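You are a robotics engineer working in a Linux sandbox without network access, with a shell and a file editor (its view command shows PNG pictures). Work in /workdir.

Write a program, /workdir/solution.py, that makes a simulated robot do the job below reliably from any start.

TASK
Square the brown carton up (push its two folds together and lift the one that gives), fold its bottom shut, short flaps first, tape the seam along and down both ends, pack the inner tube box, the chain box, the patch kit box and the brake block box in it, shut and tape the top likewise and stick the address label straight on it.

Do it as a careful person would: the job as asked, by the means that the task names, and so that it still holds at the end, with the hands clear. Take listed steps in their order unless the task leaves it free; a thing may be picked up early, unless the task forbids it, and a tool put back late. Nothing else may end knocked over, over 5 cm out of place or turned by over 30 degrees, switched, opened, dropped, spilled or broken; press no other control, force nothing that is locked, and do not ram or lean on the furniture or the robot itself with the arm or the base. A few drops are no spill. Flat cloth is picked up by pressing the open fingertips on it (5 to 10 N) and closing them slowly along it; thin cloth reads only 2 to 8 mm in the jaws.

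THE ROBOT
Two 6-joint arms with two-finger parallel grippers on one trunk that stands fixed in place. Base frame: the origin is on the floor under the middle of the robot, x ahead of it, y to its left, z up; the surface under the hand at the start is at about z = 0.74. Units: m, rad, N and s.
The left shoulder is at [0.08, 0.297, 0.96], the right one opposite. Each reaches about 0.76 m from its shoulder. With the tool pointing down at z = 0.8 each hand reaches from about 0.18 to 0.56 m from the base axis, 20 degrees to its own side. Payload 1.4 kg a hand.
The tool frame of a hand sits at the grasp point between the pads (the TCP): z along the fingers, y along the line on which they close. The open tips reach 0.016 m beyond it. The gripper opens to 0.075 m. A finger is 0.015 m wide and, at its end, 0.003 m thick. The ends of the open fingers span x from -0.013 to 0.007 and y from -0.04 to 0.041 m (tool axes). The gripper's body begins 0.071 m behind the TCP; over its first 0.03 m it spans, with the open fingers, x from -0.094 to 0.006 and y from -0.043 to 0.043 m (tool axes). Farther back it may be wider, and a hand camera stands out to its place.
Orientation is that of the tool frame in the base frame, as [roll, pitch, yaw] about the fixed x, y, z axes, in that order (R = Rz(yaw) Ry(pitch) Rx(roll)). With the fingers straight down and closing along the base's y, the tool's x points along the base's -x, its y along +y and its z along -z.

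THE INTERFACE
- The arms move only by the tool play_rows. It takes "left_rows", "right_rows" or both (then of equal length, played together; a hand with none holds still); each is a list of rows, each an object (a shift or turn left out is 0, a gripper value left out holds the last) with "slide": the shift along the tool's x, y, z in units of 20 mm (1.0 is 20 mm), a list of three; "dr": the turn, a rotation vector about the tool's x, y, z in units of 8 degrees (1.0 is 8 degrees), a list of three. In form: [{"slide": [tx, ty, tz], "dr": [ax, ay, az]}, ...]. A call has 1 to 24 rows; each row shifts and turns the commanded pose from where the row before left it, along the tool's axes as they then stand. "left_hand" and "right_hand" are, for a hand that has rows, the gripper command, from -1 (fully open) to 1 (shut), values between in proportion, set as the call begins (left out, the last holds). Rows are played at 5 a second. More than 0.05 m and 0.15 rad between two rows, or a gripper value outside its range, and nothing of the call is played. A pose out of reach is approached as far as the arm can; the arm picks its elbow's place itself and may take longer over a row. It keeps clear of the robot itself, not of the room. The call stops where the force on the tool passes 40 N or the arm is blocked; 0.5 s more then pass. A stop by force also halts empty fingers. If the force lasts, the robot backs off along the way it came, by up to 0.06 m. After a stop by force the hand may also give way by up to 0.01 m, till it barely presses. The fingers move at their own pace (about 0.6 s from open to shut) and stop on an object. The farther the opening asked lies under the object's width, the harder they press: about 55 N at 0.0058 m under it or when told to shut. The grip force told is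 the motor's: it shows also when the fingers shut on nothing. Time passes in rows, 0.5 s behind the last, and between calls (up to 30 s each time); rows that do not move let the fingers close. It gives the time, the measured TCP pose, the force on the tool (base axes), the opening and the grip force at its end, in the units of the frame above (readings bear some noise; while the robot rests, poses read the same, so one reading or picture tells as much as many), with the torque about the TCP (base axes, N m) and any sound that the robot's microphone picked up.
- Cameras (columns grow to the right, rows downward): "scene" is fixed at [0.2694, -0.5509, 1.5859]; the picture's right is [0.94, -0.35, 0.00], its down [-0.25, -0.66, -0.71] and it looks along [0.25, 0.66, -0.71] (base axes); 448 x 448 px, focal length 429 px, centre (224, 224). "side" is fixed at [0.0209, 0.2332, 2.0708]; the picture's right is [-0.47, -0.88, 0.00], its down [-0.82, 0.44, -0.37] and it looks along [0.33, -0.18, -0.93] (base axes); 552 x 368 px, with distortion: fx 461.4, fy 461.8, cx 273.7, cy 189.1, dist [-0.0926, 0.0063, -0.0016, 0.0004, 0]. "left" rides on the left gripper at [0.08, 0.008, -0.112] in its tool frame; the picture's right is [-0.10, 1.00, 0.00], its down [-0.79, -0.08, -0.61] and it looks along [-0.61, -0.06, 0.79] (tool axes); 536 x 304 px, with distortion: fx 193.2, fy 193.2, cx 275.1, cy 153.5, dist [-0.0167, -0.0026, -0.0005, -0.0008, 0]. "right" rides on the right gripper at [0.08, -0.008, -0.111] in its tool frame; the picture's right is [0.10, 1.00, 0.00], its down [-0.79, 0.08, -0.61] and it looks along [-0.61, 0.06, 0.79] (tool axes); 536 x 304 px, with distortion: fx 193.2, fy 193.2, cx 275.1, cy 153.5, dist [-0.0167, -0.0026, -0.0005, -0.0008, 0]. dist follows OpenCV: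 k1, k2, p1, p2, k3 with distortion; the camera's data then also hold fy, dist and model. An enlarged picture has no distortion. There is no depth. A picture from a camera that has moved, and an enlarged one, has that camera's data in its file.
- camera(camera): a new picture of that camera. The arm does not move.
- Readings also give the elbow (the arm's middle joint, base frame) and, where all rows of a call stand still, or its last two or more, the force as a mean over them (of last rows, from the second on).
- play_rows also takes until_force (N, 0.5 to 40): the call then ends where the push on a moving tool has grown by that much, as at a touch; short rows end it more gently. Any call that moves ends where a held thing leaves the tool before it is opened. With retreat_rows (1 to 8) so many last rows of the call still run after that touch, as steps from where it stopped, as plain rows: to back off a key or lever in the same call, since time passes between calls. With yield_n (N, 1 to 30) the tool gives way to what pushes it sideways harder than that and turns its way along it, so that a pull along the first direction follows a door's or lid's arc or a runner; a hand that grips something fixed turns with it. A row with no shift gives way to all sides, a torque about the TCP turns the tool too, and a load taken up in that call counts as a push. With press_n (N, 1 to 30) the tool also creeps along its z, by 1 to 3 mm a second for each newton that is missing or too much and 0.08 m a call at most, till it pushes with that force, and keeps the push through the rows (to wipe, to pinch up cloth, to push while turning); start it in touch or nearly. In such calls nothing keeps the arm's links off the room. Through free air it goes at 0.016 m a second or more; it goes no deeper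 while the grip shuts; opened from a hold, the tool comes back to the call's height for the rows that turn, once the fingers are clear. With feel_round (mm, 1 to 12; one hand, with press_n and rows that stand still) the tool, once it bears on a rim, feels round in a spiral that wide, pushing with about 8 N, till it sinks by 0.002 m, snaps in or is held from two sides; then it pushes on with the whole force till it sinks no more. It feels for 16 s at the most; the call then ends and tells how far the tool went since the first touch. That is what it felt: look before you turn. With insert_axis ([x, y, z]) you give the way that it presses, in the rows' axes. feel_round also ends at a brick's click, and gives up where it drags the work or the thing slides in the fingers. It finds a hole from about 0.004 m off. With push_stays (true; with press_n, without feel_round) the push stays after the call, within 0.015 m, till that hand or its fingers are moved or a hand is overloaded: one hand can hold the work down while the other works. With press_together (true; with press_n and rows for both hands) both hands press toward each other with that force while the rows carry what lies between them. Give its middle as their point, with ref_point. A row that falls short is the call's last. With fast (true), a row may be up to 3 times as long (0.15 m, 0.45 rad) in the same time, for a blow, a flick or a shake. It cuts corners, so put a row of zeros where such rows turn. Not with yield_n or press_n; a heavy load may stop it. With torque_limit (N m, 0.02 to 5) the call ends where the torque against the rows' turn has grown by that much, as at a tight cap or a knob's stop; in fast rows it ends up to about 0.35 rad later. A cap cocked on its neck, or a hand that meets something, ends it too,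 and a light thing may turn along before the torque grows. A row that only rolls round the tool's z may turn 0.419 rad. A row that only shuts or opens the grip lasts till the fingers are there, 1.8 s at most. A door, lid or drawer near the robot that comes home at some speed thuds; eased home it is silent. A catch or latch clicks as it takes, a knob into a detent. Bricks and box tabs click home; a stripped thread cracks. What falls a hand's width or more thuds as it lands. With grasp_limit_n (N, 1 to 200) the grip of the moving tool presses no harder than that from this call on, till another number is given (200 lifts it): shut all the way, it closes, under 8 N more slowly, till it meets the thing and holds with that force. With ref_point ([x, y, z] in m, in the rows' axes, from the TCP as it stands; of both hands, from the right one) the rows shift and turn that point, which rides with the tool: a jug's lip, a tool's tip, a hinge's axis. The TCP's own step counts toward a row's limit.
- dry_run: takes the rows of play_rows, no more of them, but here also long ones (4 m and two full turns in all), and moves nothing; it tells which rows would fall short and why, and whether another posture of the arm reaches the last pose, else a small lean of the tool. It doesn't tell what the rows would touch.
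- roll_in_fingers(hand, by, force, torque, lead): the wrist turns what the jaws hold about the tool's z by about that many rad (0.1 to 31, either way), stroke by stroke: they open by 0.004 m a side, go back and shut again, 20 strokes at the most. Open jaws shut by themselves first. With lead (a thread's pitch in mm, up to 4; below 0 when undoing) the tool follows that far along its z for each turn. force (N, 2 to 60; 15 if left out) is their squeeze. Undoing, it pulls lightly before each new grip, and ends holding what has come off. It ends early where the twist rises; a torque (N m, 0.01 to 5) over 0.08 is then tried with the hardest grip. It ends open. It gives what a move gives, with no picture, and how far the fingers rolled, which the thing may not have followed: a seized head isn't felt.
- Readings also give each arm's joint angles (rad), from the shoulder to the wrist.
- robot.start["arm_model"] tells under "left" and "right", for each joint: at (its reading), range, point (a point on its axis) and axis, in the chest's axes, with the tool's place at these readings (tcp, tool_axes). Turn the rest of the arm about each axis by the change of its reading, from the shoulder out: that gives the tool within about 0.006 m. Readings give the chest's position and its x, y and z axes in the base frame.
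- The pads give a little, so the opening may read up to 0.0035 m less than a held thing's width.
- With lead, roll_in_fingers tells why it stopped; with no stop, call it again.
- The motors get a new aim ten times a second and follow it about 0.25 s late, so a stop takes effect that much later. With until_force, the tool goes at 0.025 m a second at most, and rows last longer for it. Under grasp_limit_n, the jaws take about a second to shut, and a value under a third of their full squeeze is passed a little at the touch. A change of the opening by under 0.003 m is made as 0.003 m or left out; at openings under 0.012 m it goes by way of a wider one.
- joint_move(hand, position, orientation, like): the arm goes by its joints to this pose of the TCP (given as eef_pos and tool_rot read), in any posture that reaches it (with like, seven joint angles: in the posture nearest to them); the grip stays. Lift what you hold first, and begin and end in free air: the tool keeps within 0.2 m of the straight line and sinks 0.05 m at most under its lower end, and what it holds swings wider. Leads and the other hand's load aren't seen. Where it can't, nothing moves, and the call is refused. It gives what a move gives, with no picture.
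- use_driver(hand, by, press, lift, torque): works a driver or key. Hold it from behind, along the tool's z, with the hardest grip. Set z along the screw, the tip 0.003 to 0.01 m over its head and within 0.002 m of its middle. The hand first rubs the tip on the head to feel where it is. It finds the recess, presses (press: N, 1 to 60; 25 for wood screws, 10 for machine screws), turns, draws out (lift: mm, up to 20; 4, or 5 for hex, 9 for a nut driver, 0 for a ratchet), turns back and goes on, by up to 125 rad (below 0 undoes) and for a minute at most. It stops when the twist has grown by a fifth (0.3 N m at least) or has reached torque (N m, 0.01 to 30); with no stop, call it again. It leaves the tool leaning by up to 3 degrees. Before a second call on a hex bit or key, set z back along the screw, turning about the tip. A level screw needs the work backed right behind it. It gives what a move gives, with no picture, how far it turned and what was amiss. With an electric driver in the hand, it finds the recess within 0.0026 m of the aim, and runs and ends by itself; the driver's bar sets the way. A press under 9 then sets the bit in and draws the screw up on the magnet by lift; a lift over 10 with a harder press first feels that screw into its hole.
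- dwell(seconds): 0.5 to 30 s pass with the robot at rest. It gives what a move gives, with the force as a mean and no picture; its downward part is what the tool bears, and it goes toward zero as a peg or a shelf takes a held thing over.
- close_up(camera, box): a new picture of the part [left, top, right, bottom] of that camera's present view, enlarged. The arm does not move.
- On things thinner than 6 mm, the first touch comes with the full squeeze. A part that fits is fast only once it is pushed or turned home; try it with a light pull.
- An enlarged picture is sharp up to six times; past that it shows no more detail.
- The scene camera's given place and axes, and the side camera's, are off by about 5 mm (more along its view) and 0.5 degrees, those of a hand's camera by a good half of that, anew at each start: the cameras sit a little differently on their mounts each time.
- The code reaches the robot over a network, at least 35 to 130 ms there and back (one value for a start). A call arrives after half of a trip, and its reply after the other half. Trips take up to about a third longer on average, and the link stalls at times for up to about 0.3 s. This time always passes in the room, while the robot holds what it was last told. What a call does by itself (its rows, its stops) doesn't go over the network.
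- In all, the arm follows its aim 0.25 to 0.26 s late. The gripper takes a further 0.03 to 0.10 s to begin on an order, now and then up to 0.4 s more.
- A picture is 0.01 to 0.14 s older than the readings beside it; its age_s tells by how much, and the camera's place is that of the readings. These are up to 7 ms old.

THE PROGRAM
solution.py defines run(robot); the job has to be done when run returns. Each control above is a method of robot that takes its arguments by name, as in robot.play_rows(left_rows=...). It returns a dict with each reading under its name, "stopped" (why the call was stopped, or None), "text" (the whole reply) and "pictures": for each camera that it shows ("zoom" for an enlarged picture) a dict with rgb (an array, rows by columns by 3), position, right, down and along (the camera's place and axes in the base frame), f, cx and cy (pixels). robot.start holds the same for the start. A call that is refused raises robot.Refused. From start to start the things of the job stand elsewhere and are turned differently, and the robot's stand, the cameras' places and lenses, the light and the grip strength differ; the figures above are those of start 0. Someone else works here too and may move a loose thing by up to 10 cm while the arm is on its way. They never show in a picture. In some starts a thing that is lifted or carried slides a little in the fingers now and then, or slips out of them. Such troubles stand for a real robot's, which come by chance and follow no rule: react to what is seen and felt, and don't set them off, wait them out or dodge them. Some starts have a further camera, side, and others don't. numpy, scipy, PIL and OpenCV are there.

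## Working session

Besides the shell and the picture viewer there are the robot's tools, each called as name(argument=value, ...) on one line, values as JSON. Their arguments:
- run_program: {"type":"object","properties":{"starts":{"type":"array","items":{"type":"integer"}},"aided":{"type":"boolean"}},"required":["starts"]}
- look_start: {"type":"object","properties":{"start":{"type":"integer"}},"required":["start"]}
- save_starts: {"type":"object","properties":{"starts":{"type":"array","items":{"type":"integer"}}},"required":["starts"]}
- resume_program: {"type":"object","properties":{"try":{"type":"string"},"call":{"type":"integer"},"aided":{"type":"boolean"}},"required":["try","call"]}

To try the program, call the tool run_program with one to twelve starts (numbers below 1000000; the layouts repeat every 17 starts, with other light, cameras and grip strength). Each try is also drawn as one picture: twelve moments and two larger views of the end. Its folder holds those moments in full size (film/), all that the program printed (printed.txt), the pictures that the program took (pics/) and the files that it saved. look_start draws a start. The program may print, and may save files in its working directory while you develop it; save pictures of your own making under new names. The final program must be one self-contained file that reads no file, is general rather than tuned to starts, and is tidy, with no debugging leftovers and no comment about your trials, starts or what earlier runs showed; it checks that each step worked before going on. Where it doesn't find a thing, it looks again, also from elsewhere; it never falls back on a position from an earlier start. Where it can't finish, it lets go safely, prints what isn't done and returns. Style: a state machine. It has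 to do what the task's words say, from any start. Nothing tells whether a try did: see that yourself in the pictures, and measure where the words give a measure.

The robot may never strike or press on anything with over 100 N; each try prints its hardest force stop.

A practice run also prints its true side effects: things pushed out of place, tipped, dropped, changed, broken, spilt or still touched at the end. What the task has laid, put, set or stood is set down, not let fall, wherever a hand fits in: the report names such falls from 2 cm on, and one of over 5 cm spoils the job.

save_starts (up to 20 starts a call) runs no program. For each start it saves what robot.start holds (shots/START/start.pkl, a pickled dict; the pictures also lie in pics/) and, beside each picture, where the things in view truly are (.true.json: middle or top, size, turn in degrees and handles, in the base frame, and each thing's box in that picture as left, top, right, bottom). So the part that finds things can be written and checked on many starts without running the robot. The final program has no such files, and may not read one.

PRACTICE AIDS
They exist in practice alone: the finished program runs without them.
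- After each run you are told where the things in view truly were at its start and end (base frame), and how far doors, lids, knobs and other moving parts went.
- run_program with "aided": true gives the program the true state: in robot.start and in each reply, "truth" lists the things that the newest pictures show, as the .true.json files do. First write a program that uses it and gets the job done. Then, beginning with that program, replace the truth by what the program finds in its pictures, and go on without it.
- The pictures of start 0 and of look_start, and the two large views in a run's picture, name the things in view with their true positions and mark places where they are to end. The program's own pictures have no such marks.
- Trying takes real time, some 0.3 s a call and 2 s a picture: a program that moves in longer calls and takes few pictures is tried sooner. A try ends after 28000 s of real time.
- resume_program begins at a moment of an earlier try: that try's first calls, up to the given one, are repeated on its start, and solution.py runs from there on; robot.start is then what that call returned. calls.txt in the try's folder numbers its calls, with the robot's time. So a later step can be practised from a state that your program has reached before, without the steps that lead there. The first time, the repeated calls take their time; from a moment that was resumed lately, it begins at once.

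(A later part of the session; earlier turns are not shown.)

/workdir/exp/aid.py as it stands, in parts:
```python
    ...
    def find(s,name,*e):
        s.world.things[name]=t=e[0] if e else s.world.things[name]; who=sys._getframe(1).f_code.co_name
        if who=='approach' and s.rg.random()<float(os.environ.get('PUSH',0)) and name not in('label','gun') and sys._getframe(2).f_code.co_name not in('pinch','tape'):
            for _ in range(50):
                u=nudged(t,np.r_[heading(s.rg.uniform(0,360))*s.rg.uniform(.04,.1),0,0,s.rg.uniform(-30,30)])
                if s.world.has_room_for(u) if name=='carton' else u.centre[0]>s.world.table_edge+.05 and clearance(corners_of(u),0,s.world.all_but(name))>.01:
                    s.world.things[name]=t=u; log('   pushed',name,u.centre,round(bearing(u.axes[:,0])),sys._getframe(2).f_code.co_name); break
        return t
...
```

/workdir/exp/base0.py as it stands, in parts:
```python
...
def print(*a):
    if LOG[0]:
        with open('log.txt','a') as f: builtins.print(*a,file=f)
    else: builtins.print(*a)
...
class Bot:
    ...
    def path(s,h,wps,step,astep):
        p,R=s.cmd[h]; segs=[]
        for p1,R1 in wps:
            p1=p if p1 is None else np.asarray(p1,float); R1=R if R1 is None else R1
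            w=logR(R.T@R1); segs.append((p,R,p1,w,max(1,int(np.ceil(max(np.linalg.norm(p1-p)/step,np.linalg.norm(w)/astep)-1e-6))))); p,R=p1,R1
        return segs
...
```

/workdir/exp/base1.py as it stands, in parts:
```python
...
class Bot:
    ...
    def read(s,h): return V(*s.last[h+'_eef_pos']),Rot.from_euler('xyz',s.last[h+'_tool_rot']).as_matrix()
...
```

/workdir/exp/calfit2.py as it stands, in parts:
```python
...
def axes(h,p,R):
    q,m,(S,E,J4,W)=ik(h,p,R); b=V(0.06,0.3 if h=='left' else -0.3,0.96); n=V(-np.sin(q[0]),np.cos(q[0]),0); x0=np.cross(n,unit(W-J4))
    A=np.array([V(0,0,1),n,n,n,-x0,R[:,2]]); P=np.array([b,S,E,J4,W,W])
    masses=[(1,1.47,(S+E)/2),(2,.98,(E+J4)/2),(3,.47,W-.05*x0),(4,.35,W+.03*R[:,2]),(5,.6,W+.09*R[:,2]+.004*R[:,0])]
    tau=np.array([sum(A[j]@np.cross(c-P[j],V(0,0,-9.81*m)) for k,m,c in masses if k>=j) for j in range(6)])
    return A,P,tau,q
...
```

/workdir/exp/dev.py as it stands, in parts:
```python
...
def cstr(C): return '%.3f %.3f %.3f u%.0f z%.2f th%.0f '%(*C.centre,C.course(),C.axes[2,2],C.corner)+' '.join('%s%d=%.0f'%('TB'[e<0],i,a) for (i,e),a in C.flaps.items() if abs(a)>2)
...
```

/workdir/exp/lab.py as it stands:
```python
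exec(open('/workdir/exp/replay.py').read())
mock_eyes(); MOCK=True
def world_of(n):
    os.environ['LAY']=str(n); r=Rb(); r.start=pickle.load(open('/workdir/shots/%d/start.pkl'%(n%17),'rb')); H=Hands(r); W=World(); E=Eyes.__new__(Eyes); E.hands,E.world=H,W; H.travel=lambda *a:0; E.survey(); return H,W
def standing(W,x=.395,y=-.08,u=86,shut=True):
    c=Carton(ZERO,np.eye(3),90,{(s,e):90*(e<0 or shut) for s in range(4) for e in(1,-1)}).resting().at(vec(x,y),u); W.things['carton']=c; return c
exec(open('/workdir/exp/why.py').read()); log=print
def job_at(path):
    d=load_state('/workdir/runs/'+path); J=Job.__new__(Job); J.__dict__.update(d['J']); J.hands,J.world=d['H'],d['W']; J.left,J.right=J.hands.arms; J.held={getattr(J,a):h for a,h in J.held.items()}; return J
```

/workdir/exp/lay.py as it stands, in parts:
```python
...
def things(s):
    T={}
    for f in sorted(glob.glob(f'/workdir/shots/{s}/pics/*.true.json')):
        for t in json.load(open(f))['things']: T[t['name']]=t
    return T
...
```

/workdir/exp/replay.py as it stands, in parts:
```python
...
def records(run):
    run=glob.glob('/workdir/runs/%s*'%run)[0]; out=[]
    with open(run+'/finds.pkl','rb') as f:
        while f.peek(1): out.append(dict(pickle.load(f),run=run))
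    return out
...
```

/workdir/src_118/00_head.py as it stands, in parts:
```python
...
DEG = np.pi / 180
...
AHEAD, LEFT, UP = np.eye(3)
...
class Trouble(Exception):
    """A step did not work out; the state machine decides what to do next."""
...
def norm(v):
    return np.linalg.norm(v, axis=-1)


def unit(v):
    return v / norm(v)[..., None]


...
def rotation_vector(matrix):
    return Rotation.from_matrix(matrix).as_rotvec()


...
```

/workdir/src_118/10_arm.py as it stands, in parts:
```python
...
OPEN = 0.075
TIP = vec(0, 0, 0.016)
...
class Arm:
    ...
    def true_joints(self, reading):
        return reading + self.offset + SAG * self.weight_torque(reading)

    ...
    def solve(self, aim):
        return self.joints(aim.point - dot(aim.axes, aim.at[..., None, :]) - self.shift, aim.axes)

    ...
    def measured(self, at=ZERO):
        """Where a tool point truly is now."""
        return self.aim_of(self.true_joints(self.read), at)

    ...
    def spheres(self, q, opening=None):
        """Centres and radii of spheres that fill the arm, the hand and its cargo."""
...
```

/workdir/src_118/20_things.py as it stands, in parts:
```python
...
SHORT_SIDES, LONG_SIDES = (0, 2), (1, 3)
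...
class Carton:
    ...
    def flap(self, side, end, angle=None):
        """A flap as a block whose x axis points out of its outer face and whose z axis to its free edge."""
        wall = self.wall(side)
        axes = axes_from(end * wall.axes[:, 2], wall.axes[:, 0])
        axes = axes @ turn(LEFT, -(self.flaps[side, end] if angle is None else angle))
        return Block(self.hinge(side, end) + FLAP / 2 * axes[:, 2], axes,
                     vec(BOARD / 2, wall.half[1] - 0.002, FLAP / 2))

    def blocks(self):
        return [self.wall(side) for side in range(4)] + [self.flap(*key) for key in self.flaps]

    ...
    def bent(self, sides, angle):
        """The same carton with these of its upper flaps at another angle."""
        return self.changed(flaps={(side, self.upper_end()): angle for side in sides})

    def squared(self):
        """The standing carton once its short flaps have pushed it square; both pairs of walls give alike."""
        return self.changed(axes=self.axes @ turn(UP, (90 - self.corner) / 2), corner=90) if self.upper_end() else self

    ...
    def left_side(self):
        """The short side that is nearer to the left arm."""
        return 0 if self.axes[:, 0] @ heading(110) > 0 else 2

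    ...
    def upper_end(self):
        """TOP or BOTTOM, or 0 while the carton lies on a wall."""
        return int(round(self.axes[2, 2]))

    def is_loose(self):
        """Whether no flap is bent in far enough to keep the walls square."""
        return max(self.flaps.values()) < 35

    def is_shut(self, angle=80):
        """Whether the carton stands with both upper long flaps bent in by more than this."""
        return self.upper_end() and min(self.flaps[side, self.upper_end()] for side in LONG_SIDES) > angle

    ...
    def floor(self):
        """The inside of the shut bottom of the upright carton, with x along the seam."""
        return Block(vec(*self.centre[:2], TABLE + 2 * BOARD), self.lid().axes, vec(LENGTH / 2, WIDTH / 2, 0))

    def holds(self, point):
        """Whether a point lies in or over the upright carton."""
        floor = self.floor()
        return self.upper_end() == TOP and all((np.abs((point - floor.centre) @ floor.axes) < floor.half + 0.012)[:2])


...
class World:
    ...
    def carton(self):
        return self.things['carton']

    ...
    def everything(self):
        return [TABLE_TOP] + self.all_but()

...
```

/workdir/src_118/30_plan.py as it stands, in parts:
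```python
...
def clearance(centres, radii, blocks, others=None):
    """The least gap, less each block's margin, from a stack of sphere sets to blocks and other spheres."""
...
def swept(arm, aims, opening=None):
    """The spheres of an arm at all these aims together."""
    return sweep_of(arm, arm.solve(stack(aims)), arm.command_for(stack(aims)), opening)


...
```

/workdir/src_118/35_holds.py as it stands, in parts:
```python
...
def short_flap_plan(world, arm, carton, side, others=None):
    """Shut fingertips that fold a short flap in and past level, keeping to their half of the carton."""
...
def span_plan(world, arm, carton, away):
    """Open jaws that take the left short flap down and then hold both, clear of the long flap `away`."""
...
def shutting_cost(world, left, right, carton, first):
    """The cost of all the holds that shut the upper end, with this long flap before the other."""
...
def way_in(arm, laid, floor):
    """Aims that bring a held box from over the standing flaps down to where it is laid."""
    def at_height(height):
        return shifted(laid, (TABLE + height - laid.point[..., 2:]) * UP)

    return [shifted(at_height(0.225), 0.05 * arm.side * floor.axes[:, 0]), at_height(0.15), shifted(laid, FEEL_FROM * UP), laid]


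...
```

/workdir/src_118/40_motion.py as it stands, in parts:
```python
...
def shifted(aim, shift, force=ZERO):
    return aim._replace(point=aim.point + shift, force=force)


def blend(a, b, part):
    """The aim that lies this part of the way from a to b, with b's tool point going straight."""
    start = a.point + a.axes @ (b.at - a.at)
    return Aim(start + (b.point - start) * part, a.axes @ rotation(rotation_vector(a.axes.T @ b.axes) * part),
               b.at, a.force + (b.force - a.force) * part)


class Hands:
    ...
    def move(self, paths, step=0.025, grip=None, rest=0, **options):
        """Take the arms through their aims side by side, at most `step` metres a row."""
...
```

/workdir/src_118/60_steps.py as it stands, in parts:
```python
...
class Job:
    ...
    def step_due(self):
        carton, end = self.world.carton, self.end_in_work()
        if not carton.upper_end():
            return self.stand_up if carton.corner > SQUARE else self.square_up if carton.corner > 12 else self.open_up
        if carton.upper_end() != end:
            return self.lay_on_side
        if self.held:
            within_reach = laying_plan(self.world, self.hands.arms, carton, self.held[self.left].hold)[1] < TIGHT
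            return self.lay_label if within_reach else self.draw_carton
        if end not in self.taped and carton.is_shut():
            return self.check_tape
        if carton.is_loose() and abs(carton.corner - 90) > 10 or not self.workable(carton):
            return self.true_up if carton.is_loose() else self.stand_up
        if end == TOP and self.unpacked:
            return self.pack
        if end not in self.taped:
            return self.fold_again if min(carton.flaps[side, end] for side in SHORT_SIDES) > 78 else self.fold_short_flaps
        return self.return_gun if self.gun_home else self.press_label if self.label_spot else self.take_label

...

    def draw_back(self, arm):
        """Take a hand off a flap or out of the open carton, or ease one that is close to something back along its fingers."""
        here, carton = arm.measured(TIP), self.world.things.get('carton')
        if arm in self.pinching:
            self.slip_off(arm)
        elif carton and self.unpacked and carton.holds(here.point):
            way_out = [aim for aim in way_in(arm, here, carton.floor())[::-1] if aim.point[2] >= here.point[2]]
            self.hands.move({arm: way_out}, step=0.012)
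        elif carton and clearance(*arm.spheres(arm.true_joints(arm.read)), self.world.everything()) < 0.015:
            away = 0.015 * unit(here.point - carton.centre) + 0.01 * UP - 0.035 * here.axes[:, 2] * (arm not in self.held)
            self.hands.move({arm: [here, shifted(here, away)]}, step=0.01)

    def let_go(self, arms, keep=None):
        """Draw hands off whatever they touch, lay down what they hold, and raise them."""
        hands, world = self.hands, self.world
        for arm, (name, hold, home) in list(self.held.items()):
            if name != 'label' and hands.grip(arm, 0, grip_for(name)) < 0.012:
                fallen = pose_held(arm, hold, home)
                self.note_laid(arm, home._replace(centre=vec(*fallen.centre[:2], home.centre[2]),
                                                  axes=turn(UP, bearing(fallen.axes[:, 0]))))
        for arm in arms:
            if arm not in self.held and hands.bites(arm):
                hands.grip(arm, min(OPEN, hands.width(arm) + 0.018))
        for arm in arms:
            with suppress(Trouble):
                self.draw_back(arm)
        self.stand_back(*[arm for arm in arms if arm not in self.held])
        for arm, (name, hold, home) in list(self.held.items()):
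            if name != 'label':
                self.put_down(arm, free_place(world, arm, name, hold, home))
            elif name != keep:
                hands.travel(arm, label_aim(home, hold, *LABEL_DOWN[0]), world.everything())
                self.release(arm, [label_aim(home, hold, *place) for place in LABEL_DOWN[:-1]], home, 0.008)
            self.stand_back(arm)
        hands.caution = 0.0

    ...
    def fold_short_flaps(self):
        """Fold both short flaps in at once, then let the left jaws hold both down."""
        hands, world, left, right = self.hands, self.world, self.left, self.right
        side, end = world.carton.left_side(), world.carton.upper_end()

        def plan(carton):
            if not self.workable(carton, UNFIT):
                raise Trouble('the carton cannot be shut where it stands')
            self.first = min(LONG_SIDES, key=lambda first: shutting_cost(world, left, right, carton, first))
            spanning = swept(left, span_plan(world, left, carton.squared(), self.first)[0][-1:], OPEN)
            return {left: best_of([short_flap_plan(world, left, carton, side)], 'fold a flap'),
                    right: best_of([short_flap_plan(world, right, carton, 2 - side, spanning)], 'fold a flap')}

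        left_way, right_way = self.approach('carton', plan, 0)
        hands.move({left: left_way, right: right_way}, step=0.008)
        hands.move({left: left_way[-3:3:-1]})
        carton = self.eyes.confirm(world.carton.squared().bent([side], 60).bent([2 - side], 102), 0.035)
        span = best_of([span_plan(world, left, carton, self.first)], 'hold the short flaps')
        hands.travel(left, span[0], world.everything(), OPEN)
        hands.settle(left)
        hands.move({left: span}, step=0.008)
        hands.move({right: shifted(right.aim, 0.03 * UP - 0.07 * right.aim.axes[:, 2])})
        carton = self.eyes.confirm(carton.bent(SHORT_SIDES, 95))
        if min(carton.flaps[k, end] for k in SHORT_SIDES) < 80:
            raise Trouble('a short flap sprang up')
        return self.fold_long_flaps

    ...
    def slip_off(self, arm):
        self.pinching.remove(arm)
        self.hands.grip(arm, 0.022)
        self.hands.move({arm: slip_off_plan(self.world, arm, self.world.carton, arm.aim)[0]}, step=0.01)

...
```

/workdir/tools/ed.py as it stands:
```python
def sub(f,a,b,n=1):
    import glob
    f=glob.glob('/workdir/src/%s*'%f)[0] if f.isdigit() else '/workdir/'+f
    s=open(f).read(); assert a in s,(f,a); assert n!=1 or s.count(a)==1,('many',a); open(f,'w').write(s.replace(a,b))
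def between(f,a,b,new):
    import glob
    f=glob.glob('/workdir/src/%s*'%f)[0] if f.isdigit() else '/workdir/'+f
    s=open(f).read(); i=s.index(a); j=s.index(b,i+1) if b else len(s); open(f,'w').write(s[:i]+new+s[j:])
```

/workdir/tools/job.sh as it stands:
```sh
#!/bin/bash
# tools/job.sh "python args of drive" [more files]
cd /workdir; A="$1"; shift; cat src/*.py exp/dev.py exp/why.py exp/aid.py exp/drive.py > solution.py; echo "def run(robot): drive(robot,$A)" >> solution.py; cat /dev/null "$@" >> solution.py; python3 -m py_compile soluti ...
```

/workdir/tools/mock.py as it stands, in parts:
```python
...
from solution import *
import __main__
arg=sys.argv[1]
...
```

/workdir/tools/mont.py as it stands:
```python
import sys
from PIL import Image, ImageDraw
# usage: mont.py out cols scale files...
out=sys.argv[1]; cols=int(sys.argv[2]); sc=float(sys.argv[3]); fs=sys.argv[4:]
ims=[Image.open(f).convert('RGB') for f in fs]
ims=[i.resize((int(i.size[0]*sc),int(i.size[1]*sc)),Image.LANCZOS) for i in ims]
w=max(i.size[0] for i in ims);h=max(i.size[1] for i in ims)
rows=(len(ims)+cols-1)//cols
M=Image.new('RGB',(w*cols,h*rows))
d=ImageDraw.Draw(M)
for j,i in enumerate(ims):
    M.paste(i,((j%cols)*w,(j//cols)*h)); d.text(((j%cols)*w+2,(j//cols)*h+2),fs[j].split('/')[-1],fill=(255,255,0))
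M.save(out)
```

View /workdir/view/a.png

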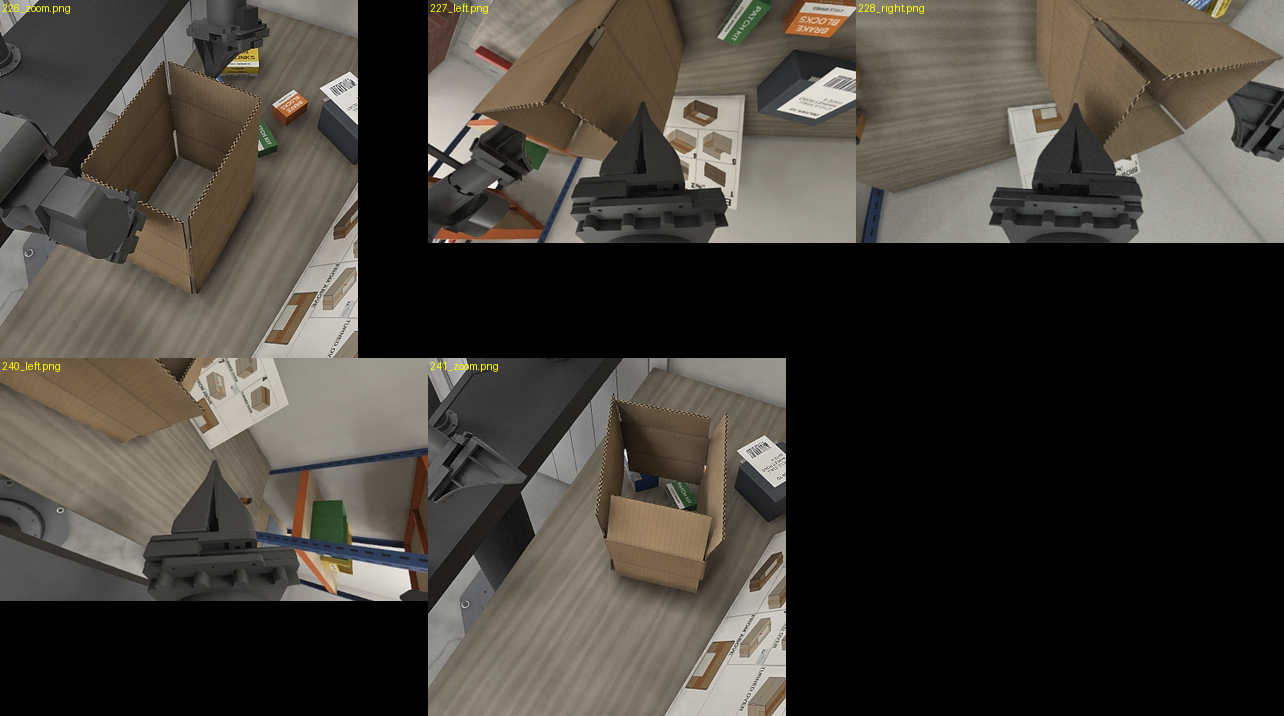

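```bash
cd /workdir; ls runs/118_start124/*.pkl | tr '\n' ' '; tools/job.sh "'/workdir/runs/118_start124/state184.pkl',count=1,trace=True"; cat exp/dev.py | head -70
```

```text
runs/118_start124/finds.pkl runs/118_start124/state129.pkl runs/118_start124/state147.pkl runs/118_start124/state163.pkl runs/118_start124/state184.pkl runs/118_start124/state198.pkl runs/118_start124/state238.pkl runs/118_start124/state275.pkl runs/118_start124/state283.pkl runs/118_start124/state324.pkl runs/118_start124/state362.pkl runs/118_start124/state383.pkl runs/118_start124/state401.pkl runs/118_start124/state419.pkl runs/118_start124/state438.pkl runs/118_start124/state458.pkl runs/118_start124/state477.pkl runs/118_start124/state48.pkl runs/118_start124/state496.pkl runs/118_start124/state76.pkl # ---- dev helpers
from scipy.optimize import least_squares
import pickle, builtins, traceback, time
np.set_printoptions(precision=3, suppress=True, linewidth=170)
def log(*a,**k):
    with open('log.txt','a') as f: builtins.print(*a,file=f,**k)
class Spy:
    def __init__(s,robot,n=0):
        s.r=robot; s.start=robot.start; s.Refused=robot.Refused; s.n=n; s.truth={}; s.now={}; s.see(robot.start)
    def see(s,r):
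        if r.get('truth'): s.now={**({} if 'left_eef_pos' in r else s.now),**{t['name']:t for t in r['truth']}}; s.truth.update(s.now)
    def __getattr__(s,name):
        def f(**k):
            s.n+=1
            try: r=getattr(s.r,name)(**k)
            except s.Refused as e: log('   #%d refused'%s.n,e); raise
            s.see(r)
            known=('time_s','left_','right_','chest','left joints','right joints','stops so far','hardest press','stopped')
            ex=[l for l in r['text'].split('\n') if l and not l.startswith(known) and 'times; it has' not in l and l!='taken']
            if (ex or r['stopped']) and name!='dry_run': log('   #%d'%s.n,r['stopped'],ex)
            return r
        return f
NAMES=('left','back','right','front')
def true_carton(T,C):
    th=C.corner; fl={}
    for n in('left','right'):
        if 'brown carton %s wall'%n in T: th=T['brown carton %s wall'%n]['now']
    if 'brown carton back wall' in T: th=180-T['brown carton back wall']['now']
    for i,n in enumerate(NAMES):
        for e,en in((TOP,'top'),(BOTTOM,'bottom')):
            t=T.get('brown carton %s %s flap'%(n,en))
            if t: fl[i,e]=t['now']
    mk=lambda x:C.changed(x[:3],rotation(x[3:])@C.axes,th,fl)
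    def res(x):
        c=mk(x); o=[]
        for i,n in enumerate(NAMES):
            t=T.get('brown carton'+('' if n=='front' else ' %s wall'%n))
            if t: o+=list(c.wall(i).centre-t['centre'])
            for e,en in((TOP,'top'),(BOTTOM,'bottom')):
                t=T.get('brown carton %s %s flap'%(n,en))
                if t: o+=list(c.hinge(i,e)-t['pivot'])
        return np.r_[o,1e-4*x[3:],1e-4*(x[:3]-C.centre)]
    best=None
    for x0 in(ZERO,vec(0,1.5,0),vec(0,-1.5,0),vec(3,0,0),vec(0,0,3)):
        r=least_squares(res,np.r_[C.centre,x0])
        if best is None or r.cost<best.cost: best=r
        if r.cost<1e-4: break
    return mk(best.x)
def cstr(C): return '%.3f %.3f %.3f u%.0f z%.2f th%.0f '%(*C.centre,C.course(),C.axes[2,2],C.corner)+' '.join('%s%d=%.0f'%('TB'[e<0],i,a) for (i,e),a in C.flaps.items() if abs(a)>2)
def astr(H,arm):
    m=arm.measured(arm.aim.at)
    return '%s %s err %s dq %s F %s w %.4f'%(arm.name[0],m.point,np.round((m.point-arm.aim.point)*1e3).astype(int),((arm.sent-arm.read)/DEG).round(1),arm.push(arm.aim.at).round(1),H.width(arm))
MOCK=False
class Unp(pickle.Unpickler):
    def find_class(s,m,n):
        return globals()[n] if n in globals() and not m.startswith(('numpy','scipy','builtins','collections')) else super().find_class(m,n)
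def plain(o):
    "strip our classes, so that pickle need not import this module"
    t=type(o)
    if t.__name__ in globals() and globals()[t.__name__] is t and t.__module__==plain.__module__:
        return ('#',t.__name__,plain(tuple(o)) if isinstance(o,tuple) else plain(o.__dict__))
    if t is dict: return {k:plain(v) for k,v in o.items()}
    if t in(list,tuple): return t(plain(v) for v in o)
    return o
def rich(o):
    t=type(o)
    if t is tuple and len(o)==3 and isinstance(o[0],str) and o[0]=='#':
        c=globals()[o[1]]
        if issubclass(c,tuple): return c(*rich(o[2]))
        x=c.__new__(c); x.__dict__.update(rich(o[2]))
```

resume_program(try="118_start124", call=184, aided=true)

```text
start 124: the program ran to its end; ended at 388 s after 31 calls; force stops 1, the hardest at 50 N; side effects: spares carton left bottom is still touched; spares carton right bottom is still touched; picture: runs/119_start124/film.png
truly, at the start (base frame, m): brown carton middle [0.415, -0.051, 0.742], turned -88.0 degrees; inner tube box middle [0.331, 0.156, 0.761], turned -46.0 degrees; brown carton inside top [0.371, -0.052, 0.823], turned -88.0 degrees; chain box middle [0.324, 0.282, 0.755], turned 25.0 degrees; patch kit box middle [0.446, 0.122, 0.752], turned -42.0 degrees; brake block box middle [0.469, 0.213, 0.755], turned -114.0 degrees; address label middle [0.585, 0.239, 0.815], turned -120.0 degrees; brown carton left bottom flap middle [0.327, -0.024, 0.748], turned to 0.0 degrees (shut 90.0, open 0.0); brown carton front bottom flap middle [0.324, -0.054, 0.742], turned to 0.0 degrees (shut 90.0, open 0.0); brown carton left wall middle [0.414, -0.021, 0.748], turned to 2.0 degrees (shut 90.0, open 0.0); brown carton back bottom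 flap middle [0.33, -0.214, 0.751], turned to 0.0 degrees (shut 90.0, open 0.0); brown carton back wall middle [0.422, -0.21, 0.751], turned to 178.0 degrees (shut 90.0, open 0.0); brown carton left top flap middle [0.501, -0.017, 0.748], turned to 0.0 degrees (shut 90.0, open 0.0); brown carton front top flap middle [0.507, -0.047, 0.742], turned to 0.0 degrees (shut 90.0, open 0.0); label feeder middle [0.607, 0.226, 0.777], turned -120.0 degrees; brown carton back top flap middle [0.513, -0.207, 0.751], turned to 0.0 degrees (shut 90.0, open 0.0)
truly, at the end (base frame, m): brown carton middle [0.35, -0.083, 0.87], turned -88.0 degrees; inner tube box middle [0.331, 0.156, 0.761], turned -46.0 degrees; brown carton inside top [0.433, -0.08, 0.913], turned -88.0 degrees; chain box middle [0.324, 0.282, 0.755], turned 25.0 degrees; patch kit box middle [0.446, 0.122, 0.752], turned -42.0 degrees; brake block box middle [0.469, 0.213, 0.755], turned -114.0 degrees; address label middle [0.585, 0.239, 0.815], turned -120.0 degrees; brown carton left bottom flap middle [0.426, -0.001, 0.953], turned to 22.6 degrees (shut 90.0, open 0.0); brown carton right bottom flap middle [0.442, -0.172, 0.931], turned to 67.7 degrees (shut 90.0, open 0.0); brown carton left wall middle [0.427, 0.015, 0.869], turned to 77.7 degrees (shut 90.0, open 0.0); brown carton right wall middle [0.435, -0.209, 0.869], turned to 77.7 degrees (shut 90.0, open 0.0); brown carton front bottom flap middle [0.35, -0.083, 0.962], turned to -2.7 degrees (shut 90.0, open 0.0); brown carton back bottom flap middle [0.531, -0.111, 0.954], turned to -26.7 degrees (shut 90.0, open 0.0); brown carton back wall middle [0.511, -0.111, 0.868], turned to 102.3 degrees (shut 90.0, open 0.0); brown carton left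 top flap middle [0.425, 0.013, 0.782], turned to 1.4 degrees (shut 90.0, open 0.0); brown carton right top flap middle [0.433, -0.21, 0.782], turned to -1.5 degrees (shut 90.0, open 0.0)
truly, parts that move: brown carton left bottom flap turns from 90 (shut) to 0 (open) degrees: 0 at the start, -0.3 to 29.4 on the way, 22.6 at the end; brown carton front bottom flap turns from 90 (shut) to 0 (open) degrees: 0 at the start, -5.8 to 0.1 on the way, -2.7 at the end; brown carton left wall turns from 90 (shut) to 0 (open) degrees: 2 at the start, 2 to 135 on the way, 77.7 at the end; brown carton back bottom flap turns from 90 (shut) to 0 (open) degrees: 0 at the start, -30.7 to 0 on the way, -26.7 at the end; brown carton back wall turns from 90 (shut) to 0 (open) degrees: 178 at the start, 45 to 178 on the way, 102.3 at the end; brown carton left top flap turns from 90 (shut) to 0 (open) degrees: 0 at the start, 0 to 2.7 on the way, 1.4 at the end; brown carton front top flap turns from 90 (shut) to 0 (open) degrees: 0 at the start, -1.7 to 1 on the way, 0.8 at the end; brown carton back top flap turns from 90 (shut) to 0 (open) degrees: 0 at the start, -1 to 3 on the way, -1 at the end
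fold_short_flaps: a move was cut short: stopped in row 2 (right hand): the force on the tool passed its limit at 50 N (the readings are from after the
```

```bash
cd /workdir; cut -c1-150 runs/119_start124/log.txt; ls runs/119_start124/pics | grep zoom.png | tail -9 | tr '\n' ' '; python3 tools/mont.py view/a.png 4 0.75 $(ls runs/119_start124/pics/*zoom.png | tail -8)
```

```text
=== #184 fold_short_flaps t=350 cpu=1 
#194 fold_short_flaps carton 0.393 -0.094 0.871 u89 z-1.00 th89 T1=-3 | off 5 slr 7.61/0.21 1s -2 +1 -1 yaw+0.5 th-0 T0-3 T1+3 B1+3 B3+5 
 >196 0.393 -0.093 0.871 u89 z-1.00 th89  tilt 0.0 
 >198 0.393 -0.094 0.871 u89 z-1.00 th89  tilt 0.0 
 >200 0.401 -0.100 0.872 u92 z-1.00 th76 B0=6 B2=6 tilt 0.0  
        l [0.394 0.009 0.969] err [ 1 -3  0] dq [-0.1 -0.2  0.2 -2.1 -1.8 -0.9] F [-0.  -2.3  0.6] w 0.0000 
        r [ 0.389 -0.199  0.97 ] err [-1  1  1] dq [ 0.1 -0.4  0.6 -1.7  0.6  1.6] F [ 1.3  1.7 -1.1] w 0.0000
 >202 0.401 -0.100 0.871 u92 z-1.00 th76 B0=13 B2=16 tilt -0.0  
        l [0.394 0.002 0.966] err [ 0 -1 -1] dq [-0.4  0.1 -0.3 -2.9 -2.2 -0.2] F [ 0.  -3.2 -0.1] w 0.0000 
        r [ 0.391 -0.19   0.968] err [2 1 0] dq [ 0.2  0.3  0.3 -1.   3.7  2. ] F [ 0.9  5.4 -3.1] w 0.0000
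 >204 0.402 -0.100 0.871 u92 z-1.00 th75 B0=14 B1=-4 B2=23 tilt -0.0  
        l [0.397 0.001 0.961] err [ 4  6 -3] dq [-0.6  0.3 -0.4 -1.8 -3.6 -1.9] F [-1.6 -4.2 -0.4] w 0.0000 
        r [ 0.393 -0.185  0.966] err [ 4 -3  2] dq [ 0.2 -0.1  0.8 -0.6  3.6  2.2] F [ 0.6  5.1 -2.3] w 0.0000
 >206 0.404 -0.100 0.871 u92 z-1.00 th75 B0=22 B1=-8 B2=36 B3=-4 tilt 0.0  
        l [0.39  0.002 0.948] err [-3 19 -7] dq [-0.5  0.1  0.1 -4.  -4.4 -2.3] F [-0.9 -5.6 -1.7] w 0.0000 
        r [ 0.394 -0.177  0.956] err [ 4 -6  0] dq [ 0.4  0.5  0.8 -0.2  2.9  1.6] F [ 2.   6.6 -7.6] w 0.0000
 >208 0.406 -0.100 0.871 u92 z-1.00 th75 B0=22 B1=-16 B2=51 B3=-4 tilt 0.0  
        l [0.4   0.006 0.935] err [ 8 32 -9] dq [-0.7  0.7 -0.4 -2.4 -9.  -0.7] F [-3.5 -8.5 -3.1] w 0.0000 
        r [ 0.397 -0.168  0.947] err [ 7 -7  1] dq [0.3 0.9 0.7 1.1 2.5 1. ] F [ 1.6  6.1 -8.8] w 0.0000
 >210 0.411 -0.100 0.871 u92 z-1.00 th75 B0=29 B1=-23 B2=60 B3=-6 tilt 0.0  
        l [0.406 0.006 0.925] err [13 37 -7] dq [-1.2  0.7  0.6 -3.7 -8.  -2.8] F [-2.4 -9.9 -7.8] w 0.0000 
        r [ 0.4   -0.168  0.935] err [ 10 -13   2] dq [0.4 1.1 1.1 1.2 3.3 1.5] F [  2.3   7.4 -12.1] w 0.0000
 >212 0.424 -0.100 0.869 u92 z-1.00 th75 B0=29 B1=-31 B2=67 B3=-6 tilt 0.0  
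        l [0.422 0.01  0.919] err [29 44  0] dq [ -1.3   1.4   0.4  -0.5 -11.3  -3.5] F [ -4.5 -10.9 -10.2] w 0.0000 
        r [ 0.421 -0.175  0.925] err [ 30 -22   6] dq [0.7 1.6 1.3 6.2 6.1 0.8] F [ -1.8  11.1 -12.1] w 0.0000
   #213 stopped in row 2 (right hand): the force on the tool passed its limit at 50 N (the readings are from after the stop); the commanded pose is no
PRINT fold_short_flaps: a move was cut short: stopped in row 2 (right hand): the force on the tool passed its limit at 50 N (the readings are from aft
TROUBLE a move was cut short: stopped in row 2 (right hand): the force on the tool passed its limit at 50 N (the readings are from after the stop); th
l [0.429 0.017 0.94 ] err [1 0 0] dq [-0.  -0.   0.1 -0.1 -0.1 -0. ] F [-0.  -0.2 -0.2] w 0.0000
r [ 0.42  -0.172  0.948] err [0 0 0] dq [0. 0. 0. 0. 0. 0.] F [0. 0. 0.] w 0.0000
=== end #215
231_zoom.png 233_zoom.png 235_zoom.png 237_zoom.png 239_zoom.png 241_zoom.png 243_zoom.png 245_zoom.png 247_zoom.png 
```

View /workdir/view/a.png

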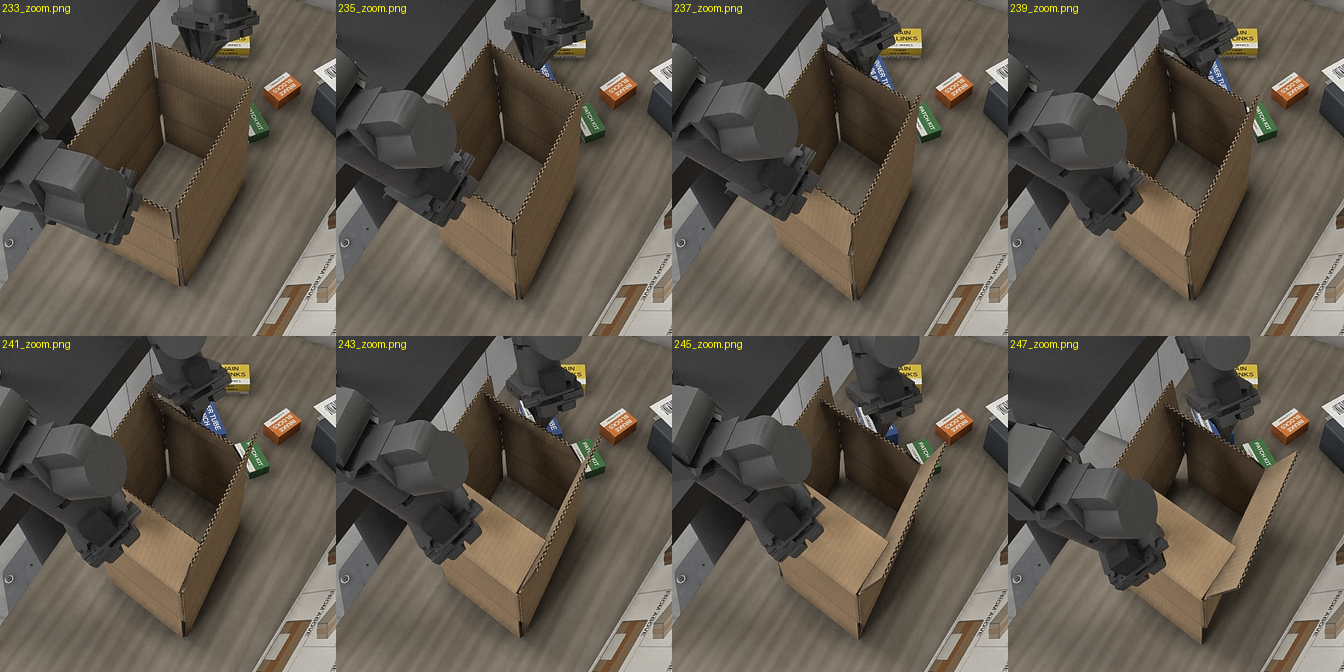

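```bash
cd /workdir; export OMP_NUM_THREADS=1; cat > /tmp/t4.py <<'E'
exec(open('/workdir/exp/lab.py').read())
import glob
def show(run,verbose):
  for rec in records(run):
    if rec.get('who')!='fold_short_flaps': continue
    f=max((int(os.path.basename(p)[5:-4]) for p in glob.glob('/workdir/runs/%s/state*.pkl'%run) if int(os.path.basename(p)[5:-4])<=rec['n']))
    J=job_at(run+'/state%d.pkl'%f); W=J.world; left,right=J.hands.arms; carton=W.carton; side=carton.left_side()
    first=min(LONG_SIDES, key=lambda first: shutting_cost(W, left, right, carton, first))
    spanning = swept(left, span_plan(W, left, carton.squared(), first)[0][-1:], OPEN); o=[]
    for arm,(way,cost) in ((left,short_flap_plan(W,left,carton,side)),(right,short_flap_plan(W,right,carton,2-side,spanning))):
        o.append('%s %.0f %s'%(arm.name[0],cost,[int(norm(rotation_vector(a.axes.T@b.axes))/DEG) for a,b in zip(way,way[1:])]))
        if verbose:
            for a,b in list(zip(way,way[1:]))[:4]:
                print(arm.name,(arm.solve(a)/DEG).round(),a.axes[:,2].round(2),[int(1e3*clearance(*arm.spheres(arm.solve(blend(a,b,p)),0),[carton.flap(k,carton.upper_end()) for k in (1,3)]+carton.blocks()[:4])) for p in np.linspace(0,1,6)])
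    print(run,rec['n'],cstr(carton)[:34],*o)
if __name__=='__main__':
    show('118_start124',1)
    for r in sys.argv[1:]: show(r,0)
E
python3 /tmp/t4.py 118_start123 118_start126 118_start129 118_start164 2>&1 | cut -c1-200
```

```text
left [-30.  15.  92.  46. -15. -13.] [ 0.25 -0.43 -0.87] [56, 54, 53, 51, 50, 49]
left [-32.  17.  89.  47. -14. -15.] [ 0.25 -0.43 -0.87] [49, 48, 48, 47, 47, 46]
left [-33.  18.  88.  47. -13. -16.] [ 0.25 -0.43 -0.87] [46, 43, 41, 38, 35, 31]
left [-42.  18.  88.  45.   6. -11.] [ 0.43 -0.25 -0.87] [31, 31, 30, 30, 29, 29]
right [ -1.   6. 104.  55.  26.   3.] [ 0.25  0.43 -0.87] [62, 60, 58, 57, 55, 54]
right [  2.   6. 103.  54.  25.   6.] [ 0.25  0.43 -0.87] [54, 55, 54, 53, 53, 52]
right [  9.  -1. 109.  44.  11.  21.] [ 0.43  0.25 -0.87] [52, 51, 51, 50, 50, 49]
right [ 10.  -1. 109.  43.  10.  23.] [ 0.43  0.25 -0.87] [49, 49, 49, 50, 47, 45]
118_start124 194 0.388 -0.091 0.870 u89 z-1.00 th88 l 2 [0, 0, 20, 0, 0, 16, 0, 0, 0, 0, 0] r 5 [0, 16, 0, 19, 0, 0, 0, 20, 0, 0, 27]
118_start123 181 0.379 -0.092 0.870 u89 z-1.00 th90 l 3 [0, 0, 20, 0, 0, 16, 0, 0, 0, 0, 0] r 7 [0, 0, 0, 0, 18, 0, 0, 0, 0, 17, 21]
118_start123 640 0.385 -0.091 0.792 u89 z1.00 th89  l 3 [0, 0, 20, 0, 0, 16, 0, 0, 0, 0, 0] r 9 [0, 0, 20, 16, 15, 0, 0, 0, 19, 20, 21]
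118_start126 234 0.414 -0.090 0.870 u89 z-1.00 th89 l 3 [0, 0, 20, 0, 0, 16, 0, 0, 0, 0, 0] r 5 [0, 15, 0, 0, 0, 15, 15, 0, 0, 0, 20]
118_start126 668 0.411 -0.090 0.792 u90 z1.00 th91  l 3 [0, 0, 20, 0, 0, 16, 0, 0, 0, 0, 0] r 5 [0, 15, 0, 0, 0, 15, 15, 0, 0, 0, 20]
118_start129 217 0.387 -0.116 0.870 u90 z-1.00 th88 l 3 [0, 0, 20, 0, 0, 16, 0, 0, 0, 0, 0] r 55 [0, 0, 0, 20, 0, 0, 19, 20, 0, 0, 22]
118_start129 307 0.389 -0.108 0.870 u86 z-1.00 th90 l 4 [0, 0, 0, 0, 0, 0, 0, 0, 0, 0, 0] r 74 [0, 0, 0, 0, 0, 0, 0, 0, 0, 0, 85]
118_start129 383 0.403 -0.141 0.870 u78 z-1.00 th88 l 3 [0, 0, 0, 0, 0, 0, 0, 0, 0, 0, 0] r 108 [0, 0, 0, 0, 0, 0, 0, 0, 20, 22, 29]
118_start129 817 0.385 -0.092 0.792 u87 z1.00 th89  l 3 [0, 0, 20, 0, 0, 16, 0, 0, 0, 0, 0] r 6 [0, 16, 0, 19, 0, 0, 0, 20, 0, 0, 21]
118_start164 198 0.395 -0.094 0.870 u89 z-1.00 th90 l 3 [0, 0, 20, 0, 0, 16, 0, 0, 0, 0, 0] r 5 [0, 0, 20, 16, 15, 0, 0, 0, 0, 19, 20]
118_start164 637 0.387 -0.090 0.792 u89 z1.00 th89  l 2 [0, 0, 20, 0, 0, 16, 0, 0, 0, 0, 0] r 5 [0, 0, 20, 16, 15, 0, 0, 0, 0, 19, 20]
```

```bash
cd /workdir/tools; python3 - <<'EOF'
from ed import *
sub('20','''    def is_shut(self, angle=80):''','''    def is_askew(self):
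        """Whether the walls are so far from square that the short flaps would jam against the long ones."""
        return self.is_loose() and abs(self.corner - 90) > 9

    def is_shut(self, angle=80):''')
sub('60',"if carton.is_loose() and abs(carton.corner - 90) > 10 or not","if carton.is_askew() or not")
sub('60','''        hands.move({left: left_way, right: right_way}, step=0.008)
''','''        hands.move({left: left_way[:4], right: right_way[:4]}, step=0.008)
        if self.eyes.find('carton', world.carton.bent(SHORT_SIDES, world.carton.flaps[side, end] + 18)).is_askew():
            hands.move({left: left_way[2::-1], right: right_way[2::-1]}, step=0.008)
            raise Trouble('the carton has gone askew')
        hands.move({left: left_way[4:], right: right_way[4:]}, step=0.008)
''')
between('60',"    def draw_back(self, arm):","    def let_go(",'''    def way_back(self, arm):
        """The aims that take a hand out of the open carton, or ease one that is close to something back along its fingers."""
        here, carton = arm.measured(TIP), self.world.things.get('carton')
        if carton and self.unpacked and carton.holds(here.point):
            return [aim for aim in way_in(arm, here, carton.floor())[::-1] if aim.point[2] >= here.point[2]]
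        if carton and clearance(*arm.spheres(arm.true_joints(arm.read)), self.world.everything()) < 0.015:
            away = 0.015 * unit(here.point - carton.centre) + 0.01 * UP - 0.035 * here.axes[:, 2] * (arm not in self.held)
            return [here, shifted(here, away)]
        return [arm.aim]

''')
sub('60','''        for arm in arms:
            with suppress(Trouble):
                self.draw_back(arm)
''','''        for arm in [arm for arm in arms if arm in self.pinching]:
            with suppress(Trouble):
                self.slip_off(arm)
        with suppress(Trouble):     # together, lest what is squeezed between the hands springs away
            hands.move({arm: self.way_back(arm) for arm in arms}, step=0.01)
''')
EOF
cd ..; grep -n "draw_back" -r src exp/aid.py exp/drive.py; sed -n '/def way_back/,/hands.caution = 0.0/p' src/60_steps.py; tools/job.sh "'/workdir/runs/118_start124/state184.pkl',until='fold_long_flaps'"
```

```text
    def way_back(self, arm):
        """The aims that take a hand out of the open carton, or ease one that is close to something back along its fingers."""
        here, carton = arm.measured(TIP), self.world.things.get('carton')
        if carton and self.unpacked and carton.holds(here.point):
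            return [aim for aim in way_in(arm, here, carton.floor())[::-1] if aim.point[2] >= here.point[2]]
        if carton and clearance(*arm.spheres(arm.true_joints(arm.read)), self.world.everything()) < 0.015:
            away = 0.015 * unit(here.point - carton.centre) + 0.01 * UP - 0.035 * here.axes[:, 2] * (arm not in self.held)
            return [here, shifted(here, away)]
        return [arm.aim]

    def let_go(self, arms, keep=None):
        """Draw hands off whatever they touch, lay down what they hold, and raise them."""
        hands, world = self.hands, self.world
        for arm, (name, hold, home) in list(self.held.items()):
            if name != 'label' and hands.grip(arm, 0, grip_for(name)) < 0.012:
                fallen = pose_held(arm, hold, home)
                self.note_laid(arm, home._replace(centre=vec(*fallen.centre[:2], home.centre[2]),
                                                  axes=turn(UP, bearing(fallen.axes[:, 0]))))
        for arm in arms:
            if arm not in self.held and hands.bites(arm):
                hands.grip(arm, min(OPEN, hands.width(arm) + 0.018))
        for arm in [arm for arm in arms if arm in self.pinching]:
            with suppress(Trouble):
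                self.slip_off(arm)
        with suppress(Trouble):     # together, lest what is squeezed between the hands springs away
            hands.move({arm: self.way_back(arm) for arm in arms}, step=0.01)
        self.stand_back(*[arm for arm in arms if arm not in self.held])
        for arm, (name, hold, home) in list(self.held.items()):
            if name != 'label':
                self.put_down(arm, free_place(world, arm, name, hold, home))
            elif name != keep:
                hands.travel(arm, label_aim(home, hold, *LABEL_DOWN[0]), world.everything())
                self.release(arm, [label_aim(home, hold, *place) for place in LABEL_DOWN[:-1]], home, 0.008)
            self.stand_back(arm)
        hands.caution = 0.0
```

resume_program(try="118_start124", call=184, aided=true)

```text
start 124: the program ran to its end; ended at 659 s after 147 calls; force stops 0; side effects: spares carton left bottom is still touched; spares carton right bottom is still touched; picture: runs/120_start124/film.png
truly, at the start (base frame, m): brown carton middle [0.415, -0.051, 0.742], turned -88.0 degrees; inner tube box middle [0.331, 0.156, 0.761], turned -46.0 degrees; brown carton inside top [0.371, -0.052, 0.823], turned -88.0 degrees; chain box middle [0.324, 0.282, 0.755], turned 25.0 degrees; patch kit box middle [0.446, 0.122, 0.752], turned -42.0 degrees; brake block box middle [0.469, 0.213, 0.755], turned -114.0 degrees; address label middle [0.585, 0.239, 0.815], turned -120.0 degrees; brown carton left bottom flap middle [0.327, -0.024, 0.748], turned to 0.0 degrees (shut 90.0, open 0.0); brown carton front bottom flap middle [0.324, -0.054, 0.742], turned to 0.0 degrees (shut 90.0, open 0.0); brown carton left wall middle [0.414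, -0.021, 0.748], turned to 2.0 degrees (shut 90.0, open 0.0); brown carton back bottom flap middle [0.33, -0.214, 0.751], turned to 0.0 degrees (shut 90.0, open 0.0); brown carton back wall middle [0.422, -0.21, 0.751], turned to 178.0 degrees (shut 90.0, open 0.0); brown carton left top flap middle [0.501, -0.017, 0.748], turned to 0.0 degrees (shut 90.0, open 0.0); brown carton front top flap middle [0.507, -0.047, 0.742], turned to 0.0 degrees (shut 90.0, open 0.0); label feeder middle [0.607, 0.226, 0.777], turned -120.0 degrees; brown carton back top flap middle [0.513, -0.207, 0.751], turned to 0.0 degrees (shut 90.0, open 0.0)
truly, at the end (base frame, m): brown carton middle [0.305, -0.093, 0.871], turned -93.0 degrees; inner tube box middle [0.331, 0.156, 0.761], turned -46.0 degrees; brown carton inside top [0.387, -0.096, 0.916], turned -93.0 degrees; chain box middle [0.324, 0.282, 0.755], turned 25.0 degrees; patch kit box middle [0.446, 0.122, 0.752], turned -42.0 degrees; brake block box middle [0.469, 0.213, 0.755], turned -114.0 degrees; address label middle [0.585, 0.239, 0.815], turned -120.0 degrees; brown carton left bottom flap middle [0.388, -0.027, 0.909], turned to 103.7 degrees (shut 90.0, open 0.0); brown carton right bottom flap middle [0.385, -0.172, 0.908], turned to 104.4 degrees (shut 90.0, open 0.0); brown carton front bottom flap middle [0.304, -0.093, 0.963], turned to -1.4 degrees (shut 90.0, open 0.0); brown carton back bottom flap middle [0.469, -0.107, 0.963], turned to -1.4 degrees (shut 90.0, open 0.0); brown carton back wall middle [0.468, -0.107, 0.871], turned to 92.5 degrees (shut 90.0, open 0.0); brown carton left wall middle [0.392, 0.012, 0.871], turned to 87.5 degrees (shut 90.0, open 0.0); brown carton right wall middle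 [0.382, -0.212, 0.871], turned to 87.5 degrees (shut 90.0, open 0.0); brown carton front top flap middle [0.306, -0.093, 0.78], turned to 1.2 degrees (shut 90.0, open 0.0); brown carton back top flap middle [0.467, -0.107, 0.78], turned to 1.1 degrees (shut 90.0, open 0.0)
truly, parts that move: brown carton left bottom flap turns from 90 (shut) to 0 (open) degrees: 0 at the start, -0.7 to 115.6 on the way, 103.7 at the end; brown carton front bottom flap turns from 90 (shut) to 0 (open) degrees: 0 at the start, -2.2 to 0.1 on the way, -1.4 at the end; brown carton left wall turns from 90 (shut) to 0 (open) degrees: 2 at the start, 2 to 89.9 on the way, 87.5 at the end; brown carton back bottom flap turns from 90 (shut) to 0 (open) degrees: 0 at the start, -2.5 to 0 on the way, -1.4 at the end; brown carton back wall turns from 90 (shut) to 0 (open) degrees: 178 at the start, 90.1 to 178 on the way, 92.5 at the end; brown carton left top flap turns from 90 (shut) to 0 (open) degrees: 0 at the start, 0 to 0 on the way, 0 at the end; brown carton front top flap turns from 90 (shut) to 0 (open) degrees: 0 at the start, 0 to 1.2 on the way, 1.2 at the end; brown carton back top flap turns from 90 (shut) to 0 (open) degrees: 0 at the start, 0 to 1.4 on the way, 1.1 at the end
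fold_short_flaps: the carton has gone askew
fold_short_flaps: the carton has gone askew
```

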